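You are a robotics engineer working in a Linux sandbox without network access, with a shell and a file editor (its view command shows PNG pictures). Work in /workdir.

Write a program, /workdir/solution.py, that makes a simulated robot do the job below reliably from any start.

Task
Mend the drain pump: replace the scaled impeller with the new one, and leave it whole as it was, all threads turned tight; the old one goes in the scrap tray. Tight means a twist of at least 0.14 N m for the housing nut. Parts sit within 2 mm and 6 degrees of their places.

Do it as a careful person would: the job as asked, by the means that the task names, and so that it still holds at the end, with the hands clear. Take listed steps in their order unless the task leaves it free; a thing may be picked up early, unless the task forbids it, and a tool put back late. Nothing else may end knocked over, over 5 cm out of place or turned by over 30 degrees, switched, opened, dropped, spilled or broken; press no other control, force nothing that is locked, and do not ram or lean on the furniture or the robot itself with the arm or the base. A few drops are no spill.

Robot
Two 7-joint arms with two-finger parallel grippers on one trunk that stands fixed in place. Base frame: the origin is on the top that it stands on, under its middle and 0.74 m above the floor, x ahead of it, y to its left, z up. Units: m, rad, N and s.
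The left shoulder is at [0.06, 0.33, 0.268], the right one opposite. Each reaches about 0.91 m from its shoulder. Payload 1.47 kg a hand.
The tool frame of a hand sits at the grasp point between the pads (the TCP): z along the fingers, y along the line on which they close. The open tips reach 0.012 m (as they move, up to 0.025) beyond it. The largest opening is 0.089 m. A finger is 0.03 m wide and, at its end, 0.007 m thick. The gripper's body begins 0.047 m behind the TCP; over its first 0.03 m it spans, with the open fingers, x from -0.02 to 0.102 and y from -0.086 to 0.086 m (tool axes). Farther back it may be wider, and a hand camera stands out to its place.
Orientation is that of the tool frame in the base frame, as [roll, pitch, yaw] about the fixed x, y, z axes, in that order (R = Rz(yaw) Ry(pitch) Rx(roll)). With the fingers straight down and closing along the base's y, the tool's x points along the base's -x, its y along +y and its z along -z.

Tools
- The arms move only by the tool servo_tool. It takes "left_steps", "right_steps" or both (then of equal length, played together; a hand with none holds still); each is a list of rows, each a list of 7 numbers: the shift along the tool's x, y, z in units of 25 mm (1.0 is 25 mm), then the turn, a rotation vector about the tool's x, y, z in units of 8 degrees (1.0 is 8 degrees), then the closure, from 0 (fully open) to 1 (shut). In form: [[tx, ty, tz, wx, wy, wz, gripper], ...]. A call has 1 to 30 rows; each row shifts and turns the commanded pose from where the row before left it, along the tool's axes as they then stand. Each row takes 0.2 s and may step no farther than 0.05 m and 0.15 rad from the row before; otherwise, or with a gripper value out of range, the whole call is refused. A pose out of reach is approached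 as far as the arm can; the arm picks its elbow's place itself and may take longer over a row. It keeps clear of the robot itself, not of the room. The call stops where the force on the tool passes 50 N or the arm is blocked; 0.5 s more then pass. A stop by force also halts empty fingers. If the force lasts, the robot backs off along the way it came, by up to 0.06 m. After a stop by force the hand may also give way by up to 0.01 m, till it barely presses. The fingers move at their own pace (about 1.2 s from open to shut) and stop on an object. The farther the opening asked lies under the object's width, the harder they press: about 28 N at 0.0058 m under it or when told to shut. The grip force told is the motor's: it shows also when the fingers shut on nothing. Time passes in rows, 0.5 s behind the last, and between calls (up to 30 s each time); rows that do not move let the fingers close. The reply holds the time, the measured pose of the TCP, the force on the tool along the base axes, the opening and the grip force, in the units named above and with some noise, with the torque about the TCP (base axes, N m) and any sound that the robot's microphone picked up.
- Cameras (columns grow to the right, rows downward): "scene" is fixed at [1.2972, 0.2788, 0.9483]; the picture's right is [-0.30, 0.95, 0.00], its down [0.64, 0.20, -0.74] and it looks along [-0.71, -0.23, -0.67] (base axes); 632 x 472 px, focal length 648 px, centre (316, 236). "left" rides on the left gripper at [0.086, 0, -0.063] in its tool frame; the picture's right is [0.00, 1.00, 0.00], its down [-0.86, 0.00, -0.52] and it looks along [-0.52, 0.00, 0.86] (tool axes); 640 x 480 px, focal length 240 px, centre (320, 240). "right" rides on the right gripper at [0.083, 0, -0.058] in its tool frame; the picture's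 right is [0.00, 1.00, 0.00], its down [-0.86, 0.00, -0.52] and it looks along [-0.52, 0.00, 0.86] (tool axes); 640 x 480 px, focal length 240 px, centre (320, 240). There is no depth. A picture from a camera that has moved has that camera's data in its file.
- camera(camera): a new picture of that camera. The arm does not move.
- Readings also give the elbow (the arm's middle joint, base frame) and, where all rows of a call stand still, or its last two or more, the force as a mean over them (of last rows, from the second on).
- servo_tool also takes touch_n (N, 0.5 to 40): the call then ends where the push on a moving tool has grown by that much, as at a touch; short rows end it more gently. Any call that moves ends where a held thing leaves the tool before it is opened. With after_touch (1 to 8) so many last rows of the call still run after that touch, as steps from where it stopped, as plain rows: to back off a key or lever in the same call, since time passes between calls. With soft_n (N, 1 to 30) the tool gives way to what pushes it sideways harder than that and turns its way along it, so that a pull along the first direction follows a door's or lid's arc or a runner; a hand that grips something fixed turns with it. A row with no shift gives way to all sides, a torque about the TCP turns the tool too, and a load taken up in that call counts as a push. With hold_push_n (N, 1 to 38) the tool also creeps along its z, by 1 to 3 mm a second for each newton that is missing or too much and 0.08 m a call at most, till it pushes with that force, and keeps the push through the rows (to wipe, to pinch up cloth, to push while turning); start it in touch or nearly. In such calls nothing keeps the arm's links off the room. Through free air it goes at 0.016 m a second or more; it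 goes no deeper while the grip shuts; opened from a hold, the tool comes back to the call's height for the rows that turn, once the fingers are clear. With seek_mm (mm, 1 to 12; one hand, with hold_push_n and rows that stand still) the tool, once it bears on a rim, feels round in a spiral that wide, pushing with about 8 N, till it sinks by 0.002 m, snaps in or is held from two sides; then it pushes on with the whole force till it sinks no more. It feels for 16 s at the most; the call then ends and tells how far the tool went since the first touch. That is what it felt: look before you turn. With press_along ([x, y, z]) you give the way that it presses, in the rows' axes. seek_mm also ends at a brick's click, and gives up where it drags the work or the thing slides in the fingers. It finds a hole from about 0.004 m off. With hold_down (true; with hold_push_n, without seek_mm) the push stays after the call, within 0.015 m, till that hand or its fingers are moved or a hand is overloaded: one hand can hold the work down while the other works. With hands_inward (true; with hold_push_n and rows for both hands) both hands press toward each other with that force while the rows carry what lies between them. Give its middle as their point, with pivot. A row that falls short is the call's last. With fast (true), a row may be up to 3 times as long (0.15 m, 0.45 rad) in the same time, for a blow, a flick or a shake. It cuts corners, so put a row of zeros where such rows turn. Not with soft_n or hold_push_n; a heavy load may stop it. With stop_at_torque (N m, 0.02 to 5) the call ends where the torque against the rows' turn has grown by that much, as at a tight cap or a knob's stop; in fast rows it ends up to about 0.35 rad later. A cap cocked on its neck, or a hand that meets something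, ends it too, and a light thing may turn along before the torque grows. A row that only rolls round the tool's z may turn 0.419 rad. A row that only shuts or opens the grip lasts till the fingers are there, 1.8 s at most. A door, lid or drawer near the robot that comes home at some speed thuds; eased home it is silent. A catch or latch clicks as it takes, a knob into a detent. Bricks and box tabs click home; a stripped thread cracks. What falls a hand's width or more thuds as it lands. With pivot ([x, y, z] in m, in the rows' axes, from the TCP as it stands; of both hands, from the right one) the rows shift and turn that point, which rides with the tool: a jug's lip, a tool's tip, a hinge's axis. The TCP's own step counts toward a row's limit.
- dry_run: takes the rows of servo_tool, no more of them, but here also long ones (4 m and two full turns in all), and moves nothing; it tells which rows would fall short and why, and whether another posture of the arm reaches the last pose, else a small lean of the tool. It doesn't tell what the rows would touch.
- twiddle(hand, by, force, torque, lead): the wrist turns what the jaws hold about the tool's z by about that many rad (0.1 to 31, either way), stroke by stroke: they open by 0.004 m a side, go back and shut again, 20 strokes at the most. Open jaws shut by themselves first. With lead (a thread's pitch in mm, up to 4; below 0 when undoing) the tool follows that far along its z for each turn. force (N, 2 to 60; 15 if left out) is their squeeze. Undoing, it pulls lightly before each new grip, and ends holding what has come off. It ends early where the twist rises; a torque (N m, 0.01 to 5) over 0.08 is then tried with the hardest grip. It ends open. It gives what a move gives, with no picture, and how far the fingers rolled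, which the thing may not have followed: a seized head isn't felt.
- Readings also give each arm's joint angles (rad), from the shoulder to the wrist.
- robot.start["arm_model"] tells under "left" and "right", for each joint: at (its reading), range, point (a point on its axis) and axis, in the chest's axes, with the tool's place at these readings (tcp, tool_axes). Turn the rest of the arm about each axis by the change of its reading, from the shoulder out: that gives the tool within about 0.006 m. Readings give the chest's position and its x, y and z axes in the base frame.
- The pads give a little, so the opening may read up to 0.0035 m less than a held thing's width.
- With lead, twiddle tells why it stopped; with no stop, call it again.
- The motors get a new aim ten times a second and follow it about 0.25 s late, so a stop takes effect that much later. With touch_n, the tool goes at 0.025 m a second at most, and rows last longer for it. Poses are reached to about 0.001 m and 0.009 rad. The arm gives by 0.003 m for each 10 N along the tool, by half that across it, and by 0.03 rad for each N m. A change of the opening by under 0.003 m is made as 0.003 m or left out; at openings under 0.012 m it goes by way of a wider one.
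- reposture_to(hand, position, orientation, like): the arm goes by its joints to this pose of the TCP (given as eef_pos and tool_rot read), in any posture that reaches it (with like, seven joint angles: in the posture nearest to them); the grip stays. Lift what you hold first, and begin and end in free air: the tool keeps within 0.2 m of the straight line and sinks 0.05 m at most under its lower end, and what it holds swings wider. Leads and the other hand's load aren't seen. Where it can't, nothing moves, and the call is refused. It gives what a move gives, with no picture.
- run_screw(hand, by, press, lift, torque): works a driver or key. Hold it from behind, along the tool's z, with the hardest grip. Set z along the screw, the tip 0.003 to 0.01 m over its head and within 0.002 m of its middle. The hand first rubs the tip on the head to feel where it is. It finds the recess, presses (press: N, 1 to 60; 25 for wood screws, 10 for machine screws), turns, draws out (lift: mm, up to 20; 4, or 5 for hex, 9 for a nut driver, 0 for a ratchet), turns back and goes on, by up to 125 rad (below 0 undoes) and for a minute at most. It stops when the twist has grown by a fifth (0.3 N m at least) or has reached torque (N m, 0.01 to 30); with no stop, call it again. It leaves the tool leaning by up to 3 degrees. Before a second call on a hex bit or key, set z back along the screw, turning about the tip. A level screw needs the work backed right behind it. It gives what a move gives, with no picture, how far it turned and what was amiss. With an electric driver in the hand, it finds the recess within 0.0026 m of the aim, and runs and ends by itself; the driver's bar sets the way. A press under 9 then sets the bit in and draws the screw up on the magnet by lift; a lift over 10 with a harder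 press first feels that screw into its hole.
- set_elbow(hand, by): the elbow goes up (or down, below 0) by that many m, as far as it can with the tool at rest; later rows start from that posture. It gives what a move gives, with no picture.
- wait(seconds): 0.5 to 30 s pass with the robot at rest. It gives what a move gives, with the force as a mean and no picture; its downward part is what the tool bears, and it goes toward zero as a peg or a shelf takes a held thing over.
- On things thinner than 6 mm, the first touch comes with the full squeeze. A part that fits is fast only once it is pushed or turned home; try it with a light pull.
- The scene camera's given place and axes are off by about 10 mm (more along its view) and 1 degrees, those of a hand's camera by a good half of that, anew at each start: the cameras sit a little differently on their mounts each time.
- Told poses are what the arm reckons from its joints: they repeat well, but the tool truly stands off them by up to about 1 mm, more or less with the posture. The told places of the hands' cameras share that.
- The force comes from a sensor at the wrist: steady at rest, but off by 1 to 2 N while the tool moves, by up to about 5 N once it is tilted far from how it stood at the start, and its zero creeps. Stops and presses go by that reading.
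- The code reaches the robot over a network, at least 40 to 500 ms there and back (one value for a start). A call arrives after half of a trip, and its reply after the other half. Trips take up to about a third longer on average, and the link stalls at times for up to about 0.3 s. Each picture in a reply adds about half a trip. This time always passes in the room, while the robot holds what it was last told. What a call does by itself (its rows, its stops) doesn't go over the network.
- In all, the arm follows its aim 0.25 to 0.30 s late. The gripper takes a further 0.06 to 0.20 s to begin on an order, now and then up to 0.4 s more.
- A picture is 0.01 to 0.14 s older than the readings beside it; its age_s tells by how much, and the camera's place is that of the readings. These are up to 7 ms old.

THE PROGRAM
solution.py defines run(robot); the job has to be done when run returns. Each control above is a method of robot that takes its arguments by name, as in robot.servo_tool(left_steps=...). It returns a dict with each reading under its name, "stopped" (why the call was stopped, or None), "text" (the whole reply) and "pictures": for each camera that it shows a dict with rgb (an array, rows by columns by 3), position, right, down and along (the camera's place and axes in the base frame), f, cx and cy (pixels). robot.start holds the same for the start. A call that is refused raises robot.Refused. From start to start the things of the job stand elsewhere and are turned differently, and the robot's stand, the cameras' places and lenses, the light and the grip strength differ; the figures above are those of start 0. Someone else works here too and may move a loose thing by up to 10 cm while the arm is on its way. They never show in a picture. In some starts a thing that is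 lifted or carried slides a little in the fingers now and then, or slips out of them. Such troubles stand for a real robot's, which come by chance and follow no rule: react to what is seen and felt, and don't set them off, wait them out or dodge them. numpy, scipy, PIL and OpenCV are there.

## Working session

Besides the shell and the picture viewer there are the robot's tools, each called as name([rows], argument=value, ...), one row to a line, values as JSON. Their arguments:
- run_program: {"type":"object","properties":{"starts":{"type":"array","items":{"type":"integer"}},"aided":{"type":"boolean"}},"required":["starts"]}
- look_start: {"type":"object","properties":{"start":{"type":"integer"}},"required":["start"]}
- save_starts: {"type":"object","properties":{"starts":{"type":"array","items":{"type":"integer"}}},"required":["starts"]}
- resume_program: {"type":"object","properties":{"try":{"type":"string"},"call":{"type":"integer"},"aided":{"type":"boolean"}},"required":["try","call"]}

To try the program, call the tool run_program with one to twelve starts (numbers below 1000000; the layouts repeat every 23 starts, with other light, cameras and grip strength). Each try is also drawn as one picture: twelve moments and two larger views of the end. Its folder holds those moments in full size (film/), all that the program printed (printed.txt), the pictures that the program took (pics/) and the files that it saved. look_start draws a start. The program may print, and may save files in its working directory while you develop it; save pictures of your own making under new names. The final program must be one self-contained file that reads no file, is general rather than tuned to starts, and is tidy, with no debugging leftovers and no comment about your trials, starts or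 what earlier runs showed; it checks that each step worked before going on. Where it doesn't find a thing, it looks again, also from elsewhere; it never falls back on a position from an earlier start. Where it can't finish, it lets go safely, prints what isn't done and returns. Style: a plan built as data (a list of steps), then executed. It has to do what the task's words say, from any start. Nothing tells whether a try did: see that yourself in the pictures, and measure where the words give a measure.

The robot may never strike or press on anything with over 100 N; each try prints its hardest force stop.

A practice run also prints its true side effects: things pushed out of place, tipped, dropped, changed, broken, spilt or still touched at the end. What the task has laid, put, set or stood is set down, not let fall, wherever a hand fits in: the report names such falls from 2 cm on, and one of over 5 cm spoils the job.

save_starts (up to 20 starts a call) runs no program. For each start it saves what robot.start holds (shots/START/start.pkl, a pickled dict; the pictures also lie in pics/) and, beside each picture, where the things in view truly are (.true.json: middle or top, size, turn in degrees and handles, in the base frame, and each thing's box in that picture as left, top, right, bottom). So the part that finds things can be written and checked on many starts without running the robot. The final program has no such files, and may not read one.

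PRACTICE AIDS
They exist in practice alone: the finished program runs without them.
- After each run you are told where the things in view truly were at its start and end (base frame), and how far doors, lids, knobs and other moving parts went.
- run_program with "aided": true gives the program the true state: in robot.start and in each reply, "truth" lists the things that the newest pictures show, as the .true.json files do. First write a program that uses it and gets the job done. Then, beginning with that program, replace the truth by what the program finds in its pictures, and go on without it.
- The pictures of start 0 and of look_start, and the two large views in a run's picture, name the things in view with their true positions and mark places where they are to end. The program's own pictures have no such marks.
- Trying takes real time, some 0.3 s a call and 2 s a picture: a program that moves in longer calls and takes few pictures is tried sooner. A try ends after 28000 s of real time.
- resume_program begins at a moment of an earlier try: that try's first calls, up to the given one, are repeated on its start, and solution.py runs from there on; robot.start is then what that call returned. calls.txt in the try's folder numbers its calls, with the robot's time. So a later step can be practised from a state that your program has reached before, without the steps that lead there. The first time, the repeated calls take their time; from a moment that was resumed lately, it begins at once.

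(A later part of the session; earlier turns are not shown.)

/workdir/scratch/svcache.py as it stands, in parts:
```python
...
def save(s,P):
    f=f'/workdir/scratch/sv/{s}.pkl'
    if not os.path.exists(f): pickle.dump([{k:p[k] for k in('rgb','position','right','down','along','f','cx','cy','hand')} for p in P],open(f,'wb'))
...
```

run_program(starts=[702,703,704,705,706,707,708,709,710,711,712,716])

```text
start 702: the program ran to its end; ended at 1188 s after 486 calls; force stops 0; side effects: none; picture: runs/048_start702/film.png
truly, at the start (base frame, m): new impeller middle [0.162, -0.173, 0.013], turned 114.0 degrees; pump housing middle [0.176, -0.045, 0.085], turned 90.0 degrees; housing nut middle [0.119, -0.045, 0.08], turned 90.0 degrees; housing nut middle [0.194, -0.09, 0.08], turned 90.0 degrees; housing nut middle [0.194, 0.0, 0.08], turned 90.0 degrees; scrap tray top [0.215, 0.189, 0.004], turned 58.0 degrees; scrap tray middle [0.215, 0.189, 0.013], turned 58.0 degrees
truly, at the end (base frame, m): pump housing middle [0.177, -0.046, 0.085], turned 90.0 degrees; housing nut middle [0.119, -0.045, 0.08], turned -6.0 degrees; housing nut middle [0.194, -0.09, 0.08], turned 122.0 degrees; housing nut middle [0.194, 0.0, 0.08], turned -10.0 degrees; scaled impeller middle [0.217, 0.188, 0.017], turned 120.0 degrees; scrap tray top [0.215, 0.189, 0.004], turned 58.0 degrees
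survey the table
measure the pump
unscrew the first nut
lay the first nut aside
unscrew the second nut
lay the second nut aside
unscrew the third nut
lay the third nut aside
lift the housing off and lay it aside
put the scaled impeller in the scrap tray
set the new impeller on the shaft
  the new impeller is not between the fingers
set the housing on the studs
screw the first nut on tight
screw the second nut on tight
screw the third nut on tight
take the hands away
The pump is mended.

start 703: the program ran to its end; ended at 1274 s after 602 calls; force stops 0; side effects: none; picture: runs/048_start703/film.png
truly, at the start (base frame, m): new impeller middle [0.191, -0.014, 0.013], turned -115.0 degrees; pump housing middle [0.124, -0.155, 0.085], turned -90.0 degrees; housing nut middle [0.181, -0.155, 0.08], turned -90.0 degrees; housing nut middle [0.106, -0.11, 0.08], turned -90.0 degrees; housing nut middle [0.106, -0.2, 0.08], turned -90.0 degrees; scrap tray top [0.2, -0.428, 0.004], turned -85.0 degrees; leaflet middle [0.445, -0.285, 0.133], turned -110.0 degrees; scrap tray middle [0.2, -0.428, 0.013], turned -85.0 degrees
truly, at the end (base frame, m): pump housing middle [0.124, -0.156, 0.085], turned -90.0 degrees; housing nut middle [0.181, -0.155, 0.08], turned 174.0 degrees; housing nut middle [0.106, -0.11, 0.08], turned -108.0 degrees; housing nut middle [0.106, -0.2, 0.08], turned 77.0 degrees; scaled impeller middle [0.201, -0.424, 0.017], turned 61.0 degrees; scrap tray top [0.2, -0.428, 0.004], turned -85.0 degrees
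survey the table
measure the pump
unscrew the first nut
lay the first nut aside
unscrew the second nut
lay the second nut aside
unscrew the third nut
lay the third nut aside
lift the housing off and lay it aside
put the scaled impeller in the scrap tray
set the new impeller on the shaft
set the housing on the studs
screw the first nut on tight
screw the second nut on tight
screw the third nut on tight
take the hands away
The pump is mended.

start 704: the program ran to its end; ended at 1014 s after 397 calls; force stops 0; side effects: none; picture: runs/048_start704/film.png
truly, at the start (base frame, m): new impeller middle [0.223, -0.217, 0.013], turned 156.0 degrees; pump housing middle [0.126, -0.095, 0.085], turned 90.0 degrees; housing nut middle [0.069, -0.095, 0.08], turned 90.0 degrees; housing nut middle [0.144, -0.14, 0.08], turned 90.0 degrees; housing nut middle [0.144, -0.05, 0.08], turned 90.0 degrees; scrap tray top [0.232, 0.152, 0.004], turned 78.0 degrees; scrap tray middle [0.232, 0.152, 0.013], turned 78.0 degrees
truly, at the end (base frame, m): pump housing middle [0.126, -0.096, 0.085], turned 90.0 degrees; housing nut middle [0.069, -0.095, 0.08], turned -47.0 degrees; housing nut middle [0.144, -0.14, 0.08], turned 126.0 degrees; housing nut middle [0.144, -0.05, 0.08], turned 52.0 degrees; scaled impeller middle [0.232, 0.151, 0.017], turned 121.0 degrees; scrap tray top [0.232, 0.152, 0.004], turned 78.0 degrees
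survey the table
measure the pump
unscrew the first nut
lay the first nut aside
unscrew the second nut
lay the second nut aside
unscrew the third nut
lay the third nut aside
lift the housing off and lay it aside
put the scaled impeller in the scrap tray
set the new impeller on the shaft
set the housing on the studs
screw the first nut on tight
screw the second nut on tight
screw the third nut on tight
take the hands away
The pump is mended.

start 705: the program ran to its end; ended at 1582 s after 678 calls; force stops 0; side effects: none; picture: runs/048_start705/film.png
truly, at the start (base frame, m): new impeller middle [0.165, 0.138, 0.013], turned -116.0 degrees; pump housing middle [0.124, -0.155, 0.085], turned -90.0 degrees; housing nut middle [0.181, -0.155, 0.08], turned -90.0 degrees; housing nut middle [0.106, -0.11, 0.08], turned -90.0 degrees; housing nut middle [0.106, -0.2, 0.08], turned -90.0 degrees; scrap tray top [0.188, -0.489, 0.004], turned -74.0 degrees; leaflet middle [0.465, -0.15, 0.133], turned -99.0 degrees; scrap tray middle [0.188, -0.489, 0.013], turned -74.0 degrees
truly, at the end (base frame, m): pump housing middle [0.124, -0.156, 0.085], turned -90.0 degrees; housing nut middle [0.181, -0.155, 0.08], turned -170.0 degrees; housing nut middle [0.106, -0.11, 0.08], turned 158.0 degrees; housing nut middle [0.106, -0.2, 0.08], turned 43.0 degrees; scaled impeller middle [0.188, -0.491, 0.017], turned 167.0 degrees; scrap tray top [0.188, -0.489, 0.004], turned -74.0 degrees; leaflet middle [0.509, 1.01, 0.133], turned -90.0 degrees
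survey the table
measure the pump
unscrew the first nut
lay the first nut aside
unscrew the second nut
lay the second nut aside
unscrew the third nut
lay the third nut aside
lift the housing off and lay it aside
put the scaled impeller in the scrap tray
set the new impeller on the shaft
set the housing on the studs
screw the first nut on tight
screw the second nut on tight
screw the third nut on tight
take the hands away
The pump is mended.

start 706: the program ran to its end; ended at 998 s after 440 calls; force stops 0; side effects: none; picture: runs/048_start706/film.png
truly, at the start (base frame, m): new impeller middle [0.276, -0.368, 0.013], turned -143.0 degrees; pump housing middle [0.176, -0.145, 0.085], turned 90.0 degrees; housing nut middle [0.119, -0.145, 0.08], turned 90.0 degrees; housing nut middle [0.194, -0.19, 0.08], turned 90.0 degrees; housing nut middle [0.194, -0.1, 0.08], turned 90.0 degrees; scrap tray top [0.054, 0.143, 0.004], turned 101.0 degrees
truly, at the end (base frame, m): pump housing middle [0.177, -0.145, 0.085], turned 90.0 degrees; housing nut middle [0.119, -0.145, 0.08], turned 41.0 degrees; housing nut middle [0.194, -0.19, 0.08], turned -4.0 degrees; housing nut middle [0.194, -0.1, 0.08], turned 102.0 degrees; scaled impeller middle [0.05, 0.141, 0.017], turned 44.0 degrees; scrap tray top [0.054, 0.143, 0.004], turned 101.0 degrees
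survey the table
measure the pump
unscrew the first nut
lay the first nut aside
unscrew the second nut
lay the second nut aside
unscrew the third nut
lay the third nut aside
lift the housing off and lay it aside
put the scaled impeller in the scrap tray
set the new impeller on the shaft
set the housing on the studs
screw the first nut on tight
screw the second nut on tight
screw the third nut on tight
take the hands away
The pump is mended.

start 707: the program ran to its end; ended at 1162 s after 464 calls; force stops 0; side effects: none; picture: runs/048_start707/film.png
truly, at the start (base frame, m): new impeller middle [0.154, -0.229, 0.013], turned 179.0 degrees; pump housing middle [0.126, -0.095, 0.085], turned 90.0 degrees; housing nut middle [0.069, -0.095, 0.08], turned 90.0 degrees; housing nut middle [0.144, -0.14, 0.08], turned 90.0 degrees; housing nut middle [0.144, -0.05, 0.08], turned 90.0 degrees; scrap tray top [0.108, 0.156, 0.004], turned 83.0 degrees
truly, at the end (base frame, m): pump housing middle [0.126, -0.095, 0.085], turned 90.0 degrees; housing nut middle [0.069, -0.095, 0.08], turned 11.0 degrees; housing nut middle [0.144, -0.14, 0.08], turned 96.0 degrees; housing nut middle [0.144, -0.05, 0.08], turned 128.0 degrees; scaled impeller middle [0.106, 0.153, 0.017], turned 61.0 degrees; scrap tray top [0.108, 0.155, 0.004], turned 83.0 degrees
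survey the table
measure the pump
unscrew the first nut
lay the first nut aside
unscrew the second nut
lay the second nut aside
unscrew the third nut
lay the third nut aside
lift the housing off and lay it aside
put the scaled impeller in the scrap tray
set the new impeller on the shaft
set the housing on the studs
screw the first nut on tight
screw the second nut on tight
screw the third nut on tight
take the hands away
The pump is mended.

start 708: the program ran to its end; ended at 994 s after 446 calls; force stops 0; side effects: none; picture: runs/048_start708/film.png
truly, at the start (base frame, m): new impeller middle [0.209, -0.437, 0.013], turned -170.0 degrees; pump housing middle [0.176, -0.145, 0.085], turned 90.0 degrees; housing nut middle [0.119, -0.145, 0.08], turned 90.0 degrees; housing nut middle [0.194, -0.19, 0.08], turned 90.0 degrees; housing nut middle [0.194, -0.1, 0.08], turned 90.0 degrees; scrap tray top [0.061, 0.136, 0.004], turned 94.0 degrees
truly, at the end (base frame, m): pump housing middle [0.176, -0.146, 0.085], turned 90.0 degrees; housing nut middle [0.119, -0.145, 0.08], turned 84.0 degrees; housing nut middle [0.194, -0.19, 0.08], turned 10.0 degrees; housing nut middle [0.194, -0.1, 0.08], turned 12.0 degrees; scaled impeller middle [0.063, 0.135, 0.017], turned 119.0 degrees; scrap tray top [0.061, 0.135, 0.004], turned 94.0 degrees
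survey the table
measure the pump
unscrew the first nut
lay the first nut aside
unscrew the second nut
lay the second nut aside
unscrew the third nut
lay the third nut aside
lift the housing off and lay it aside
put the scaled impeller in the scrap tray
set the new impeller on the shaft
set the housing on the studs
screw the first nut on tight
screw the second nut on tight
screw the third nut on tight
take the hands away
The pump is mended.

start 709: the program ran to its end; ended at 1301 s after 639 calls; force stops 0; side effects: none; picture: runs/048_start709/film.png
truly, at the start (base frame, m): new impeller middle [0.274, -0.309, 0.013], turned 6.0 degrees; pump housing middle [0.176, -0.145, 0.085], turned 90.0 degrees; housing nut middle [0.119, -0.145, 0.08], turned 90.0 degrees; housing nut middle [0.194, -0.19, 0.08], turned 90.0 degrees; housing nut middle [0.194, -0.1, 0.08], turned 90.0 degrees; scrap tray top [0.054, 0.177, 0.004], turned 104.0 degrees
truly, at the end (base frame, m): pump housing middle [0.177, -0.145, 0.085], turned 90.0 degrees; housing nut middle [0.119, -0.145, 0.08], turned 12.0 degrees; housing nut middle [0.194, -0.19, 0.08], turned -20.0 degrees; housing nut middle [0.194, -0.1, 0.08], turned 87.0 degrees; scaled impeller middle [0.056, 0.168, 0.017], turned 75.0 degrees; scrap tray top [0.054, 0.177, 0.004], turned 104.0 degrees
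survey the table
measure the pump
unscrew the first nut
lay the first nut aside
unscrew the second nut
lay the second nut aside
unscrew the third nut
lay the third nut aside
lift the housing off and lay it aside
put the scaled impeller in the scrap tray
set the new impeller on the shaft
set the housing on the studs
  the housing is not where it was
screw the first nut on tight
screw the second nut on tight
screw the third nut on tight
  the third nut did not go on
take the hands away
The pump is mended.

start 710: the program ran to its end; ended at 1092 s after 454 calls; force stops 0; side effects: none; picture: runs/048_start710/film.png
truly, at the start (base frame, m): new impeller middle [0.256, -0.232, 0.013], turned 3.0 degrees; pump housing middle [0.176, 0.055, 0.085], turned 90.0 degrees; housing nut middle [0.119, 0.055, 0.08], turned 90.0 degrees; housing nut middle [0.194, 0.01, 0.08], turned 90.0 degrees; housing nut middle [0.194, 0.1, 0.08], turned 90.0 degrees; scaled impeller middle [0.17, 0.055, 0.073], turned 90.0 degrees; scrap tray top [0.206, 0.307, 0.004], turned -58.0 degrees; scrap tray middle [0.206, 0.307, 0.013], turned -58.0 degrees
truly, at the end (base frame, m): new impeller middle [0.17, 0.055, 0.073], turned 30.0 degrees; pump housing middle [0.176, 0.056, 0.085], turned 91.0 degrees; housing nut middle [0.119, 0.055, 0.08], turned -19.0 degrees; housing nut middle [0.194, 0.01, 0.08], turned -75.0 degrees; housing nut middle [0.194, 0.1, 0.08], turned -23.0 degrees; scaled impeller middle [0.207, 0.308, 0.017], turned 19.0 degrees; scrap tray top [0.206, 0.308, 0.004], turned -58.0 degrees
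survey the table
measure the pump
unscrew the first nut
lay the first nut aside
unscrew the second nut
lay the second nut aside
unscrew the third nut
lay the third nut aside
lift the housing off and lay it aside
put the scaled impeller in the scrap tray
set the new impeller on the shaft
set the housing on the studs
screw the first nut on tight
screw the second nut on tight
screw the third nut on tight
take the hands away
The pump is mended.

start 711: the program ran to its end; ended at 1462 s after 733 calls; force stops 0; side effects: none; picture: runs/048_start711/film.png
truly, at the start (base frame, m): new impeller middle [0.201, 0.145, 0.013], turned -72.0 degrees; pump housing middle [0.124, -0.155, 0.085], turned -90.0 degrees; housing nut middle [0.181, -0.155, 0.08], turned -90.0 degrees; housing nut middle [0.106, -0.11, 0.08], turned -90.0 degrees; housing nut middle [0.106, -0.2, 0.08], turned -90.0 degrees; scrap tray top [0.197, -0.362, 0.004], turned -104.0 degrees; leaflet middle [0.491, -0.265, 0.133], turned -86.0 degrees; scrap tray middle [0.197, -0.362, 0.013], turned -104.0 degrees
truly, at the end (base frame, m): pump housing middle [0.125, -0.156, 0.085], turned -90.0 degrees; housing nut middle [0.181, -0.155, 0.08], turned 57.0 degrees; housing nut middle [0.106, -0.11, 0.08], turned -115.0 degrees; housing nut middle [0.106, -0.2, 0.08], turned 36.0 degrees; scaled impeller middle [0.199, -0.36, 0.017], turned 14.0 degrees; scrap tray top [0.197, -0.362, 0.004], turned -104.0 degrees
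survey the table
measure the pump
unscrew the first nut
lay the first nut aside
unscrew the second nut
lay the second nut aside
unscrew the third nut
lay the third nut aside
lift the housing off and lay it aside
put the scaled impeller in the scrap tray
set the new impeller on the shaft
set the housing on the studs
  the housing slipped out of the fingers
screw the first nut on tight
screw the second nut on tight
screw the third nut on tight
take the hands away
The pump is mended.

start 712: the program ran to its end; ended at 1148 s after 456 calls; force stops 0; side effects: none; picture: runs/048_start712/film.png
truly, at the start (base frame, m): new impeller middle [0.185, -0.042, 0.013], turned 107.0 degrees; pump housing middle [0.375, 0.056, 0.085], turned 45.0 degrees; housing nut middle [0.335, 0.096, 0.08], turned 45.0 degrees; housing nut middle [0.356, 0.011, 0.08], turned 45.0 degrees; housing nut middle [0.42, 0.075, 0.08], turned 45.0 degrees; scrap tray top [0.632, 0.304, 0.004], turned 35.0 degrees; leaflet middle [0.204, 0.223, 0.133], turned 47.0 degrees; scrap tray middle [0.632, 0.304, 0.013], turned 35.0 degrees
truly, at the end (base frame, m): new impeller middle [0.371, 0.06, 0.073], turned 105.0 degrees; pump housing middle [0.376, 0.056, 0.085], turned 45.0 degrees; housing nut middle [0.335, 0.096, 0.08], turned 40.0 degrees; housing nut middle [0.356, 0.011, 0.08], turned -66.0 degrees; housing nut middle [0.42, 0.075, 0.08], turned -68.0 degrees; scaled impeller middle [0.63, 0.302, 0.017], turned 105.0 degrees; scrap tray top [0.632, 0.304, 0.004], turned 35.0 degrees
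survey the table
measure the pump
unscrew the first nut
lay the first nut aside
unscrew the second nut
lay the second nut aside
unscrew the third nut
lay the third nut aside
lift the housing off and lay it aside
put the scaled impeller in the scrap tray
set the new impeller on the shaft
set the housing on the studs
screw the first nut on tight
screw the second nut on tight
screw the third nut on tight
take the hands away
The pump is mended.

start 716: the program ran to its end; ended at 1578 s after 789 calls; force stops 0; side effects: none; picture: runs/048_start716/film.png
truly, at the start (base frame, m): new impeller middle [0.083, -0.114, 0.013], turned -89.0 degrees; pump housing middle [0.076, 0.155, 0.085], turned 90.0 degrees; housing nut middle [0.019, 0.155, 0.08], turned 90.0 degrees; housing nut middle [0.094, 0.11, 0.08], turned 90.0 degrees; housing nut middle [0.094, 0.2, 0.08], turned 90.0 degrees; scrap tray top [0.049, 0.522, 0.004], turned 110.0 degrees
truly, at the end (base frame, m): new impeller middle [0.07, 0.155, 0.073], turned -30.0 degrees; pump housing middle [0.076, 0.155, 0.085], turned 90.0 degrees; housing nut middle [0.019, 0.155, 0.08], turned 7.0 degrees; housing nut middle [0.094, 0.11, 0.08], turned 134.0 degrees; housing nut middle [0.094, 0.2, 0.08], turned 46.0 degrees; scaled impeller middle [0.046, 0.522, 0.017], turned -179.0 degrees; scrap tray top [0.049, 0.522, 0.004], turned 110.0 degrees
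survey the table
measure the pump
unscrew the first nut
lay the first nut aside
unscrew the second nut
lay the second nut aside
unscrew the third nut
lay the third nut aside
lift the housing off and lay it aside
put the scaled impeller in the scrap tray
set the new impeller on the shaft
set the housing on the studs
screw the first nut on tight
  the first nut slipped out of the fingers
  the first nut slipped out of the fingers
screw the second nut on tight
screw the third nut on tight
take the hands away
The pump is mended.
```

```bash
cd /workdir; ls runs/048_start705 runs/048_start705/film; tail -5 runs/048_start705/calls.txt | cut -c1-600; ls runs/048_start705/pics | wc -l
```

```text
runs/048_start705:
calls.txt
film
film.png
pics
printed.txt
solution.py

runs/048_start705/film:
00_0s.png
01_47s.png
02_87s.png
03_149s.png
04_246s.png
05_379s.png
06_522s.png
07_720s.png
08_917s.png
09_1131s.png
10_1321s.png
11_1582s.png
674 1573.1 s servo_tool
675 1574.6 s servo_tool
676 1577.7 s reposture_to
677 1580.0 s reposture_to
678 1582.3 s reposture_to
78
```

View /workdir/runs/048_start705/film.png

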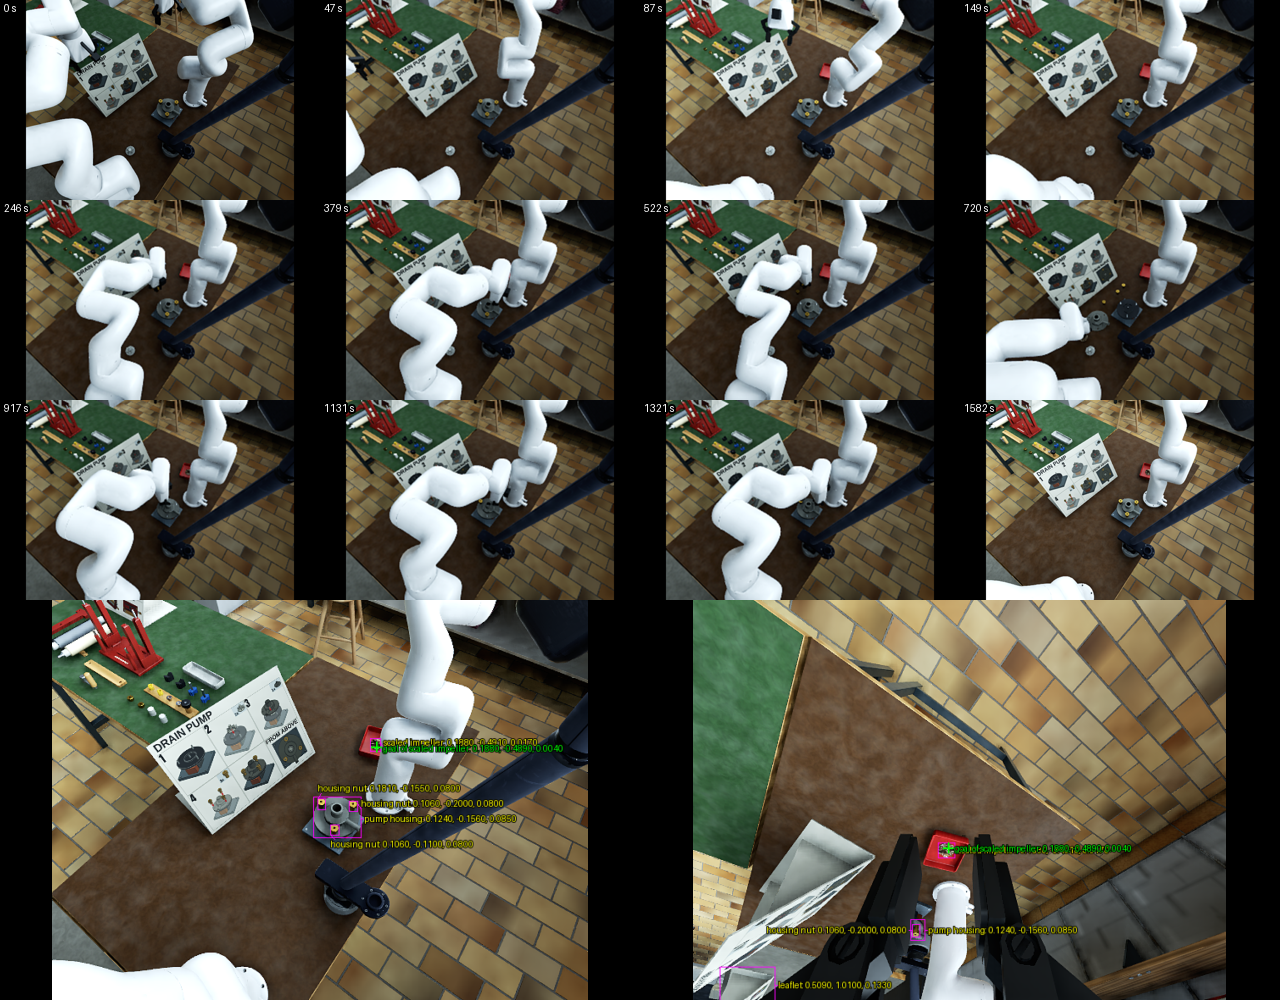

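View /workdir/runs/048_start702/film.png

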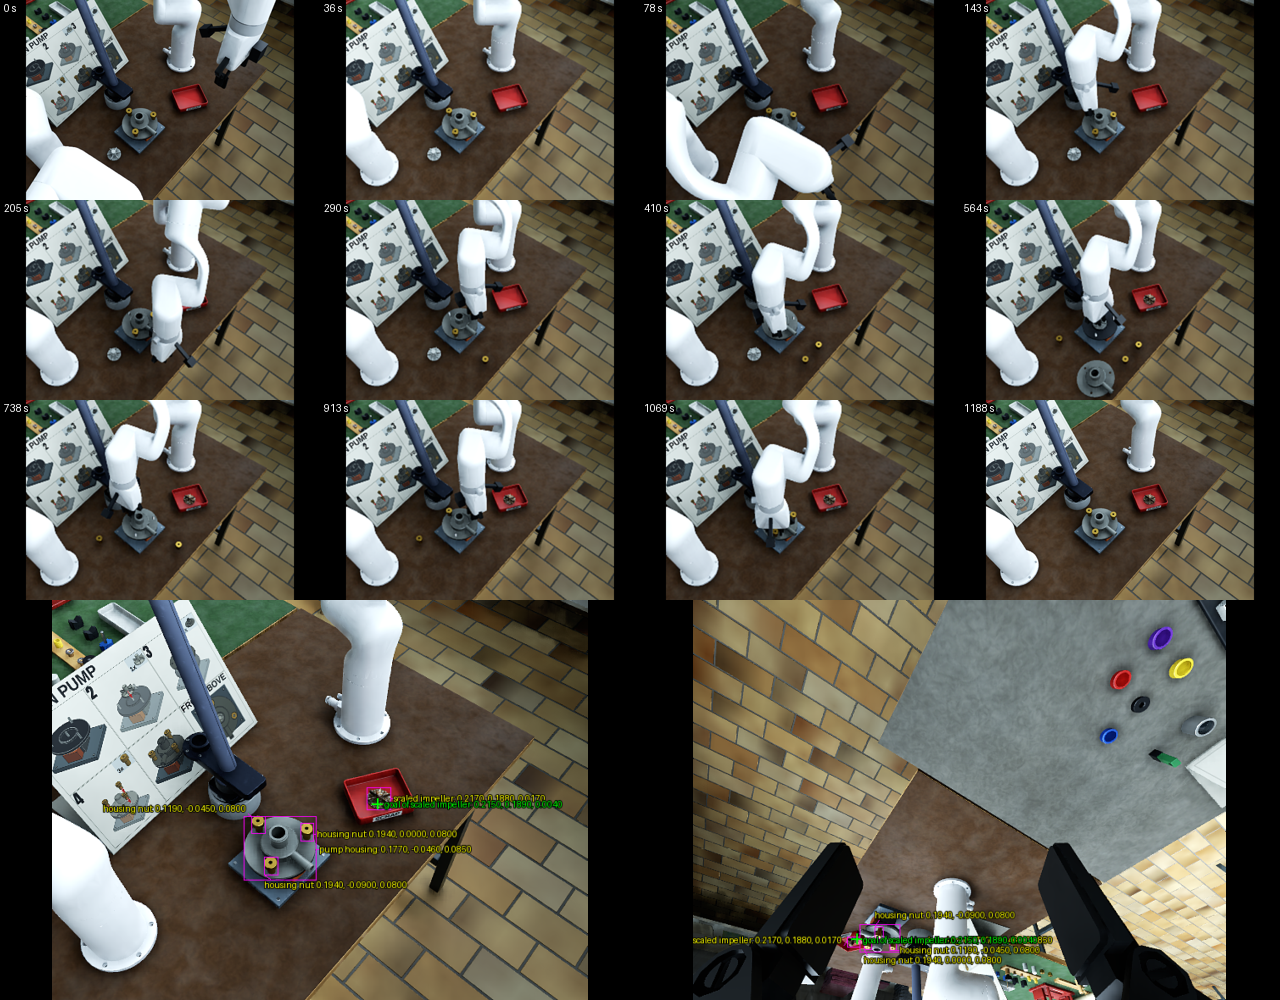

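View /workdir/runs/048_start709/film.png

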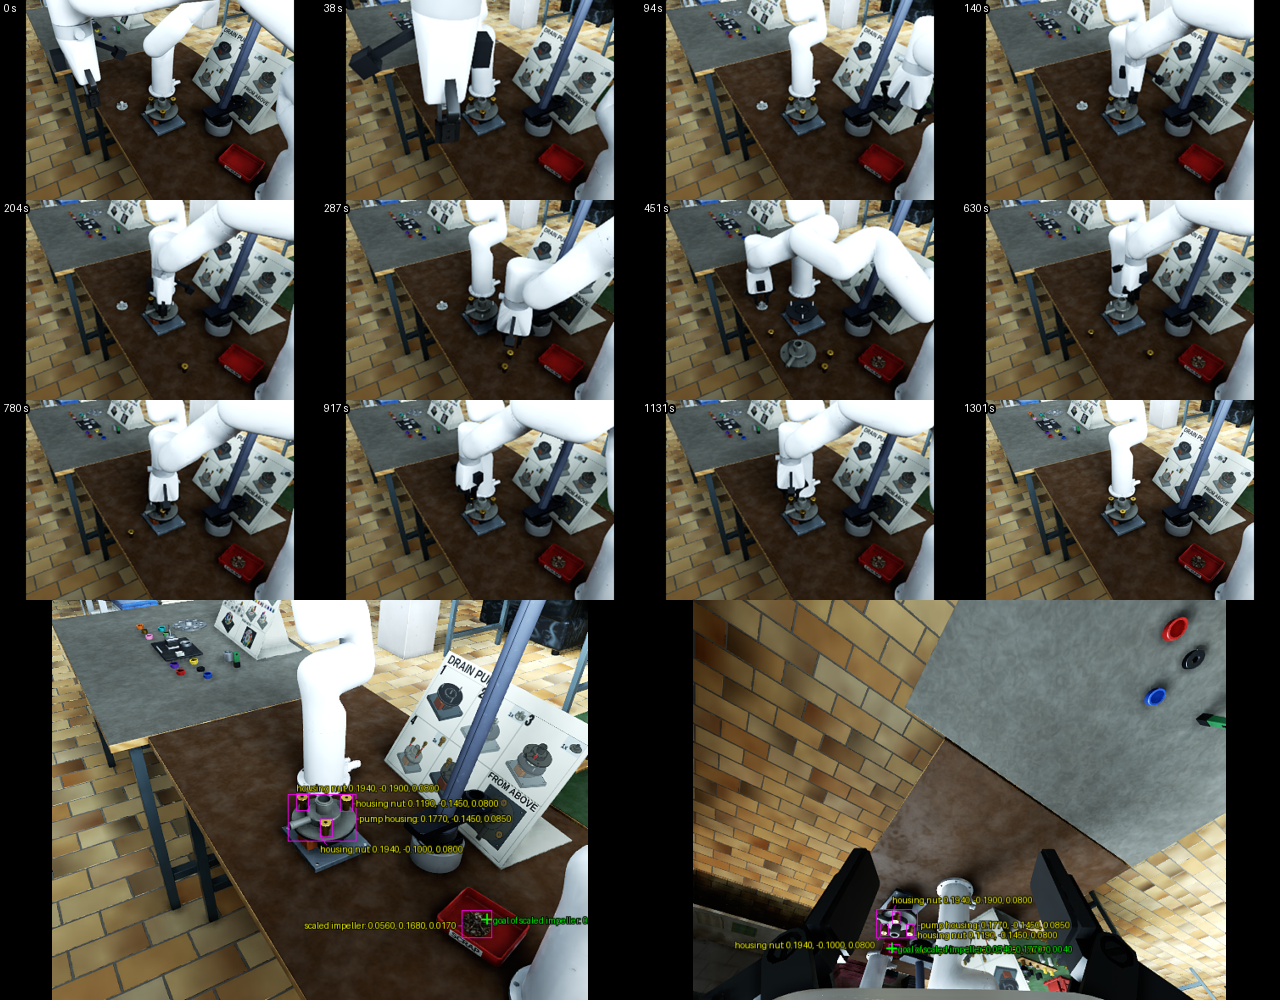

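```bash
cd /workdir; for s in 702 709 711 716; do echo == $s; ls runs/048_start$s/pics | grep -v json | tr '\n' ' '; echo; done; head -3 runs/048_start702/calls.txt
```

```text
== 702
000_left.png 000_right.png 000_scene.png 006_right.png 009_right.png 011_right.png 014_right.png 016_right.png 022_left.png 024_left.png 027_left.png 029_left.png 032_left.png 042_right.png 044_right.png 047_right.png 049_right.png 058_left.png 061_left.png 064_left.png 066_left.png 069_left.png 114_left.png 158_left.png 202_left.png 216_left.png 219_left.png 232_left.png 234_left.png 239_left.png 248_left.png 250_left.png 254_left.png 259_left.png 263_left.png 275_left.png 276_left.png 279_left.png 290_left.png 294_left.png 357_left.png 441_left.png 
== 709
000_left.png 000_right.png 000_scene.png 006_right.png 009_right.png 011_right.png 013_right.png 016_right.png 021_left.png 023_left.png 025_left.png 028_left.png 030_left.png 040_right.png 042_right.png 045_right.png 047_right.png 056_left.png 059_left.png 062_left.png 064_left.png 067_left.png 113_left.png 156_left.png 199_left.png 212_left.png 214_left.png 228_left.png 230_left.png 235_left.png 246_left.png 247_left.png 250_left.png 253_left.png 255_left.png 257_left.png 259_left.png 262_left.png 275_left.png 278_left.png 384_left.png 467_left.png 485_left.png 488_left.png 
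== 711
000_left.png 000_right.png 000_scene.png 006_right.png 009_right.png 011_right.png 013_right.png 016_right.png 021_left.png 023_left.png 025_left.png 028_left.png 030_left.png 039_right.png 042_right.png 044_right.png 047_right.png 059_left.png 061_left.png 067_left.png 069_left.png 074_left.png 125_left.png 270_left.png 311_left.png 323_left.png 331_right.png 350_left.png 356_right.png 364_left.png 376_left.png 377_left.png 380_left.png 389_left.png 391_left.png 393_left.png 395_left.png 398_left.png 410_left.png 414_left.png 518_left.png 693_left.png 
== 716
000_left.png 000_right.png 000_scene.png 006_left.png 009_left.png 011_left.png 014_left.png 016_left.png 021_right.png 024_right.png 026_right.png 028_right.png 031_right.png 040_left.png 043_left.png 045_left.png 048_left.png 057_right.png 060_right.png 065_right.png 067_right.png 078_left.png 136_right.png 311_right.png 351_right.png 364_right.png 372_left.png 391_right.png 401_left.png 414_left.png 417_left.png 423_left.png 436_left.png 445_right.png 457_right.png 458_right.png 461_right.png 473_right.png 476_right.png 484_right.png 486_right.png 489_right.png 491_right.png 494_right.png 502_right.png 504_right.png 506_right.png 508_right.png 511_right.png 596_right.png 774_right.png 
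1 4.1 s reposture_to
2 6.6 s reposture_to
3 9.2 s reposture_to
```

```bash
cd /workdir; cat > scratch/seated.py <<'E'
import sys,glob,re,os,json,numpy as np
from PIL import Image,ImageDraw
tiles=[]
for d in sys.argv[1:]:
    ps=sorted((int(os.path.basename(p).split('_')[0]),p) for p in glob.glob(d+'/pics/*.png'))
    pair=[b for a,b in zip(ps,ps[1:]) if b[0]==a[0]+1 and a[0]>100]
    p=pair[-1][1]
    im=Image.open(p).crop((220,130,420,330)).resize((320,320),Image.LANCZOS); ImageDraw.Draw(im).text((4,4),d[-3:]+' '+os.path.basename(p),fill='yellow'); tiles.append(im)
W=Image.new('RGB',(1280,320*((len(tiles)+3)//4)))
for i,t in enumerate(tiles): W.paste(t,(320*(i%4),320*(i//4)))
W.save('scratch/seated.png')
E
python3 scratch/seated.py runs/048_start*
```

```text
(no output)
```

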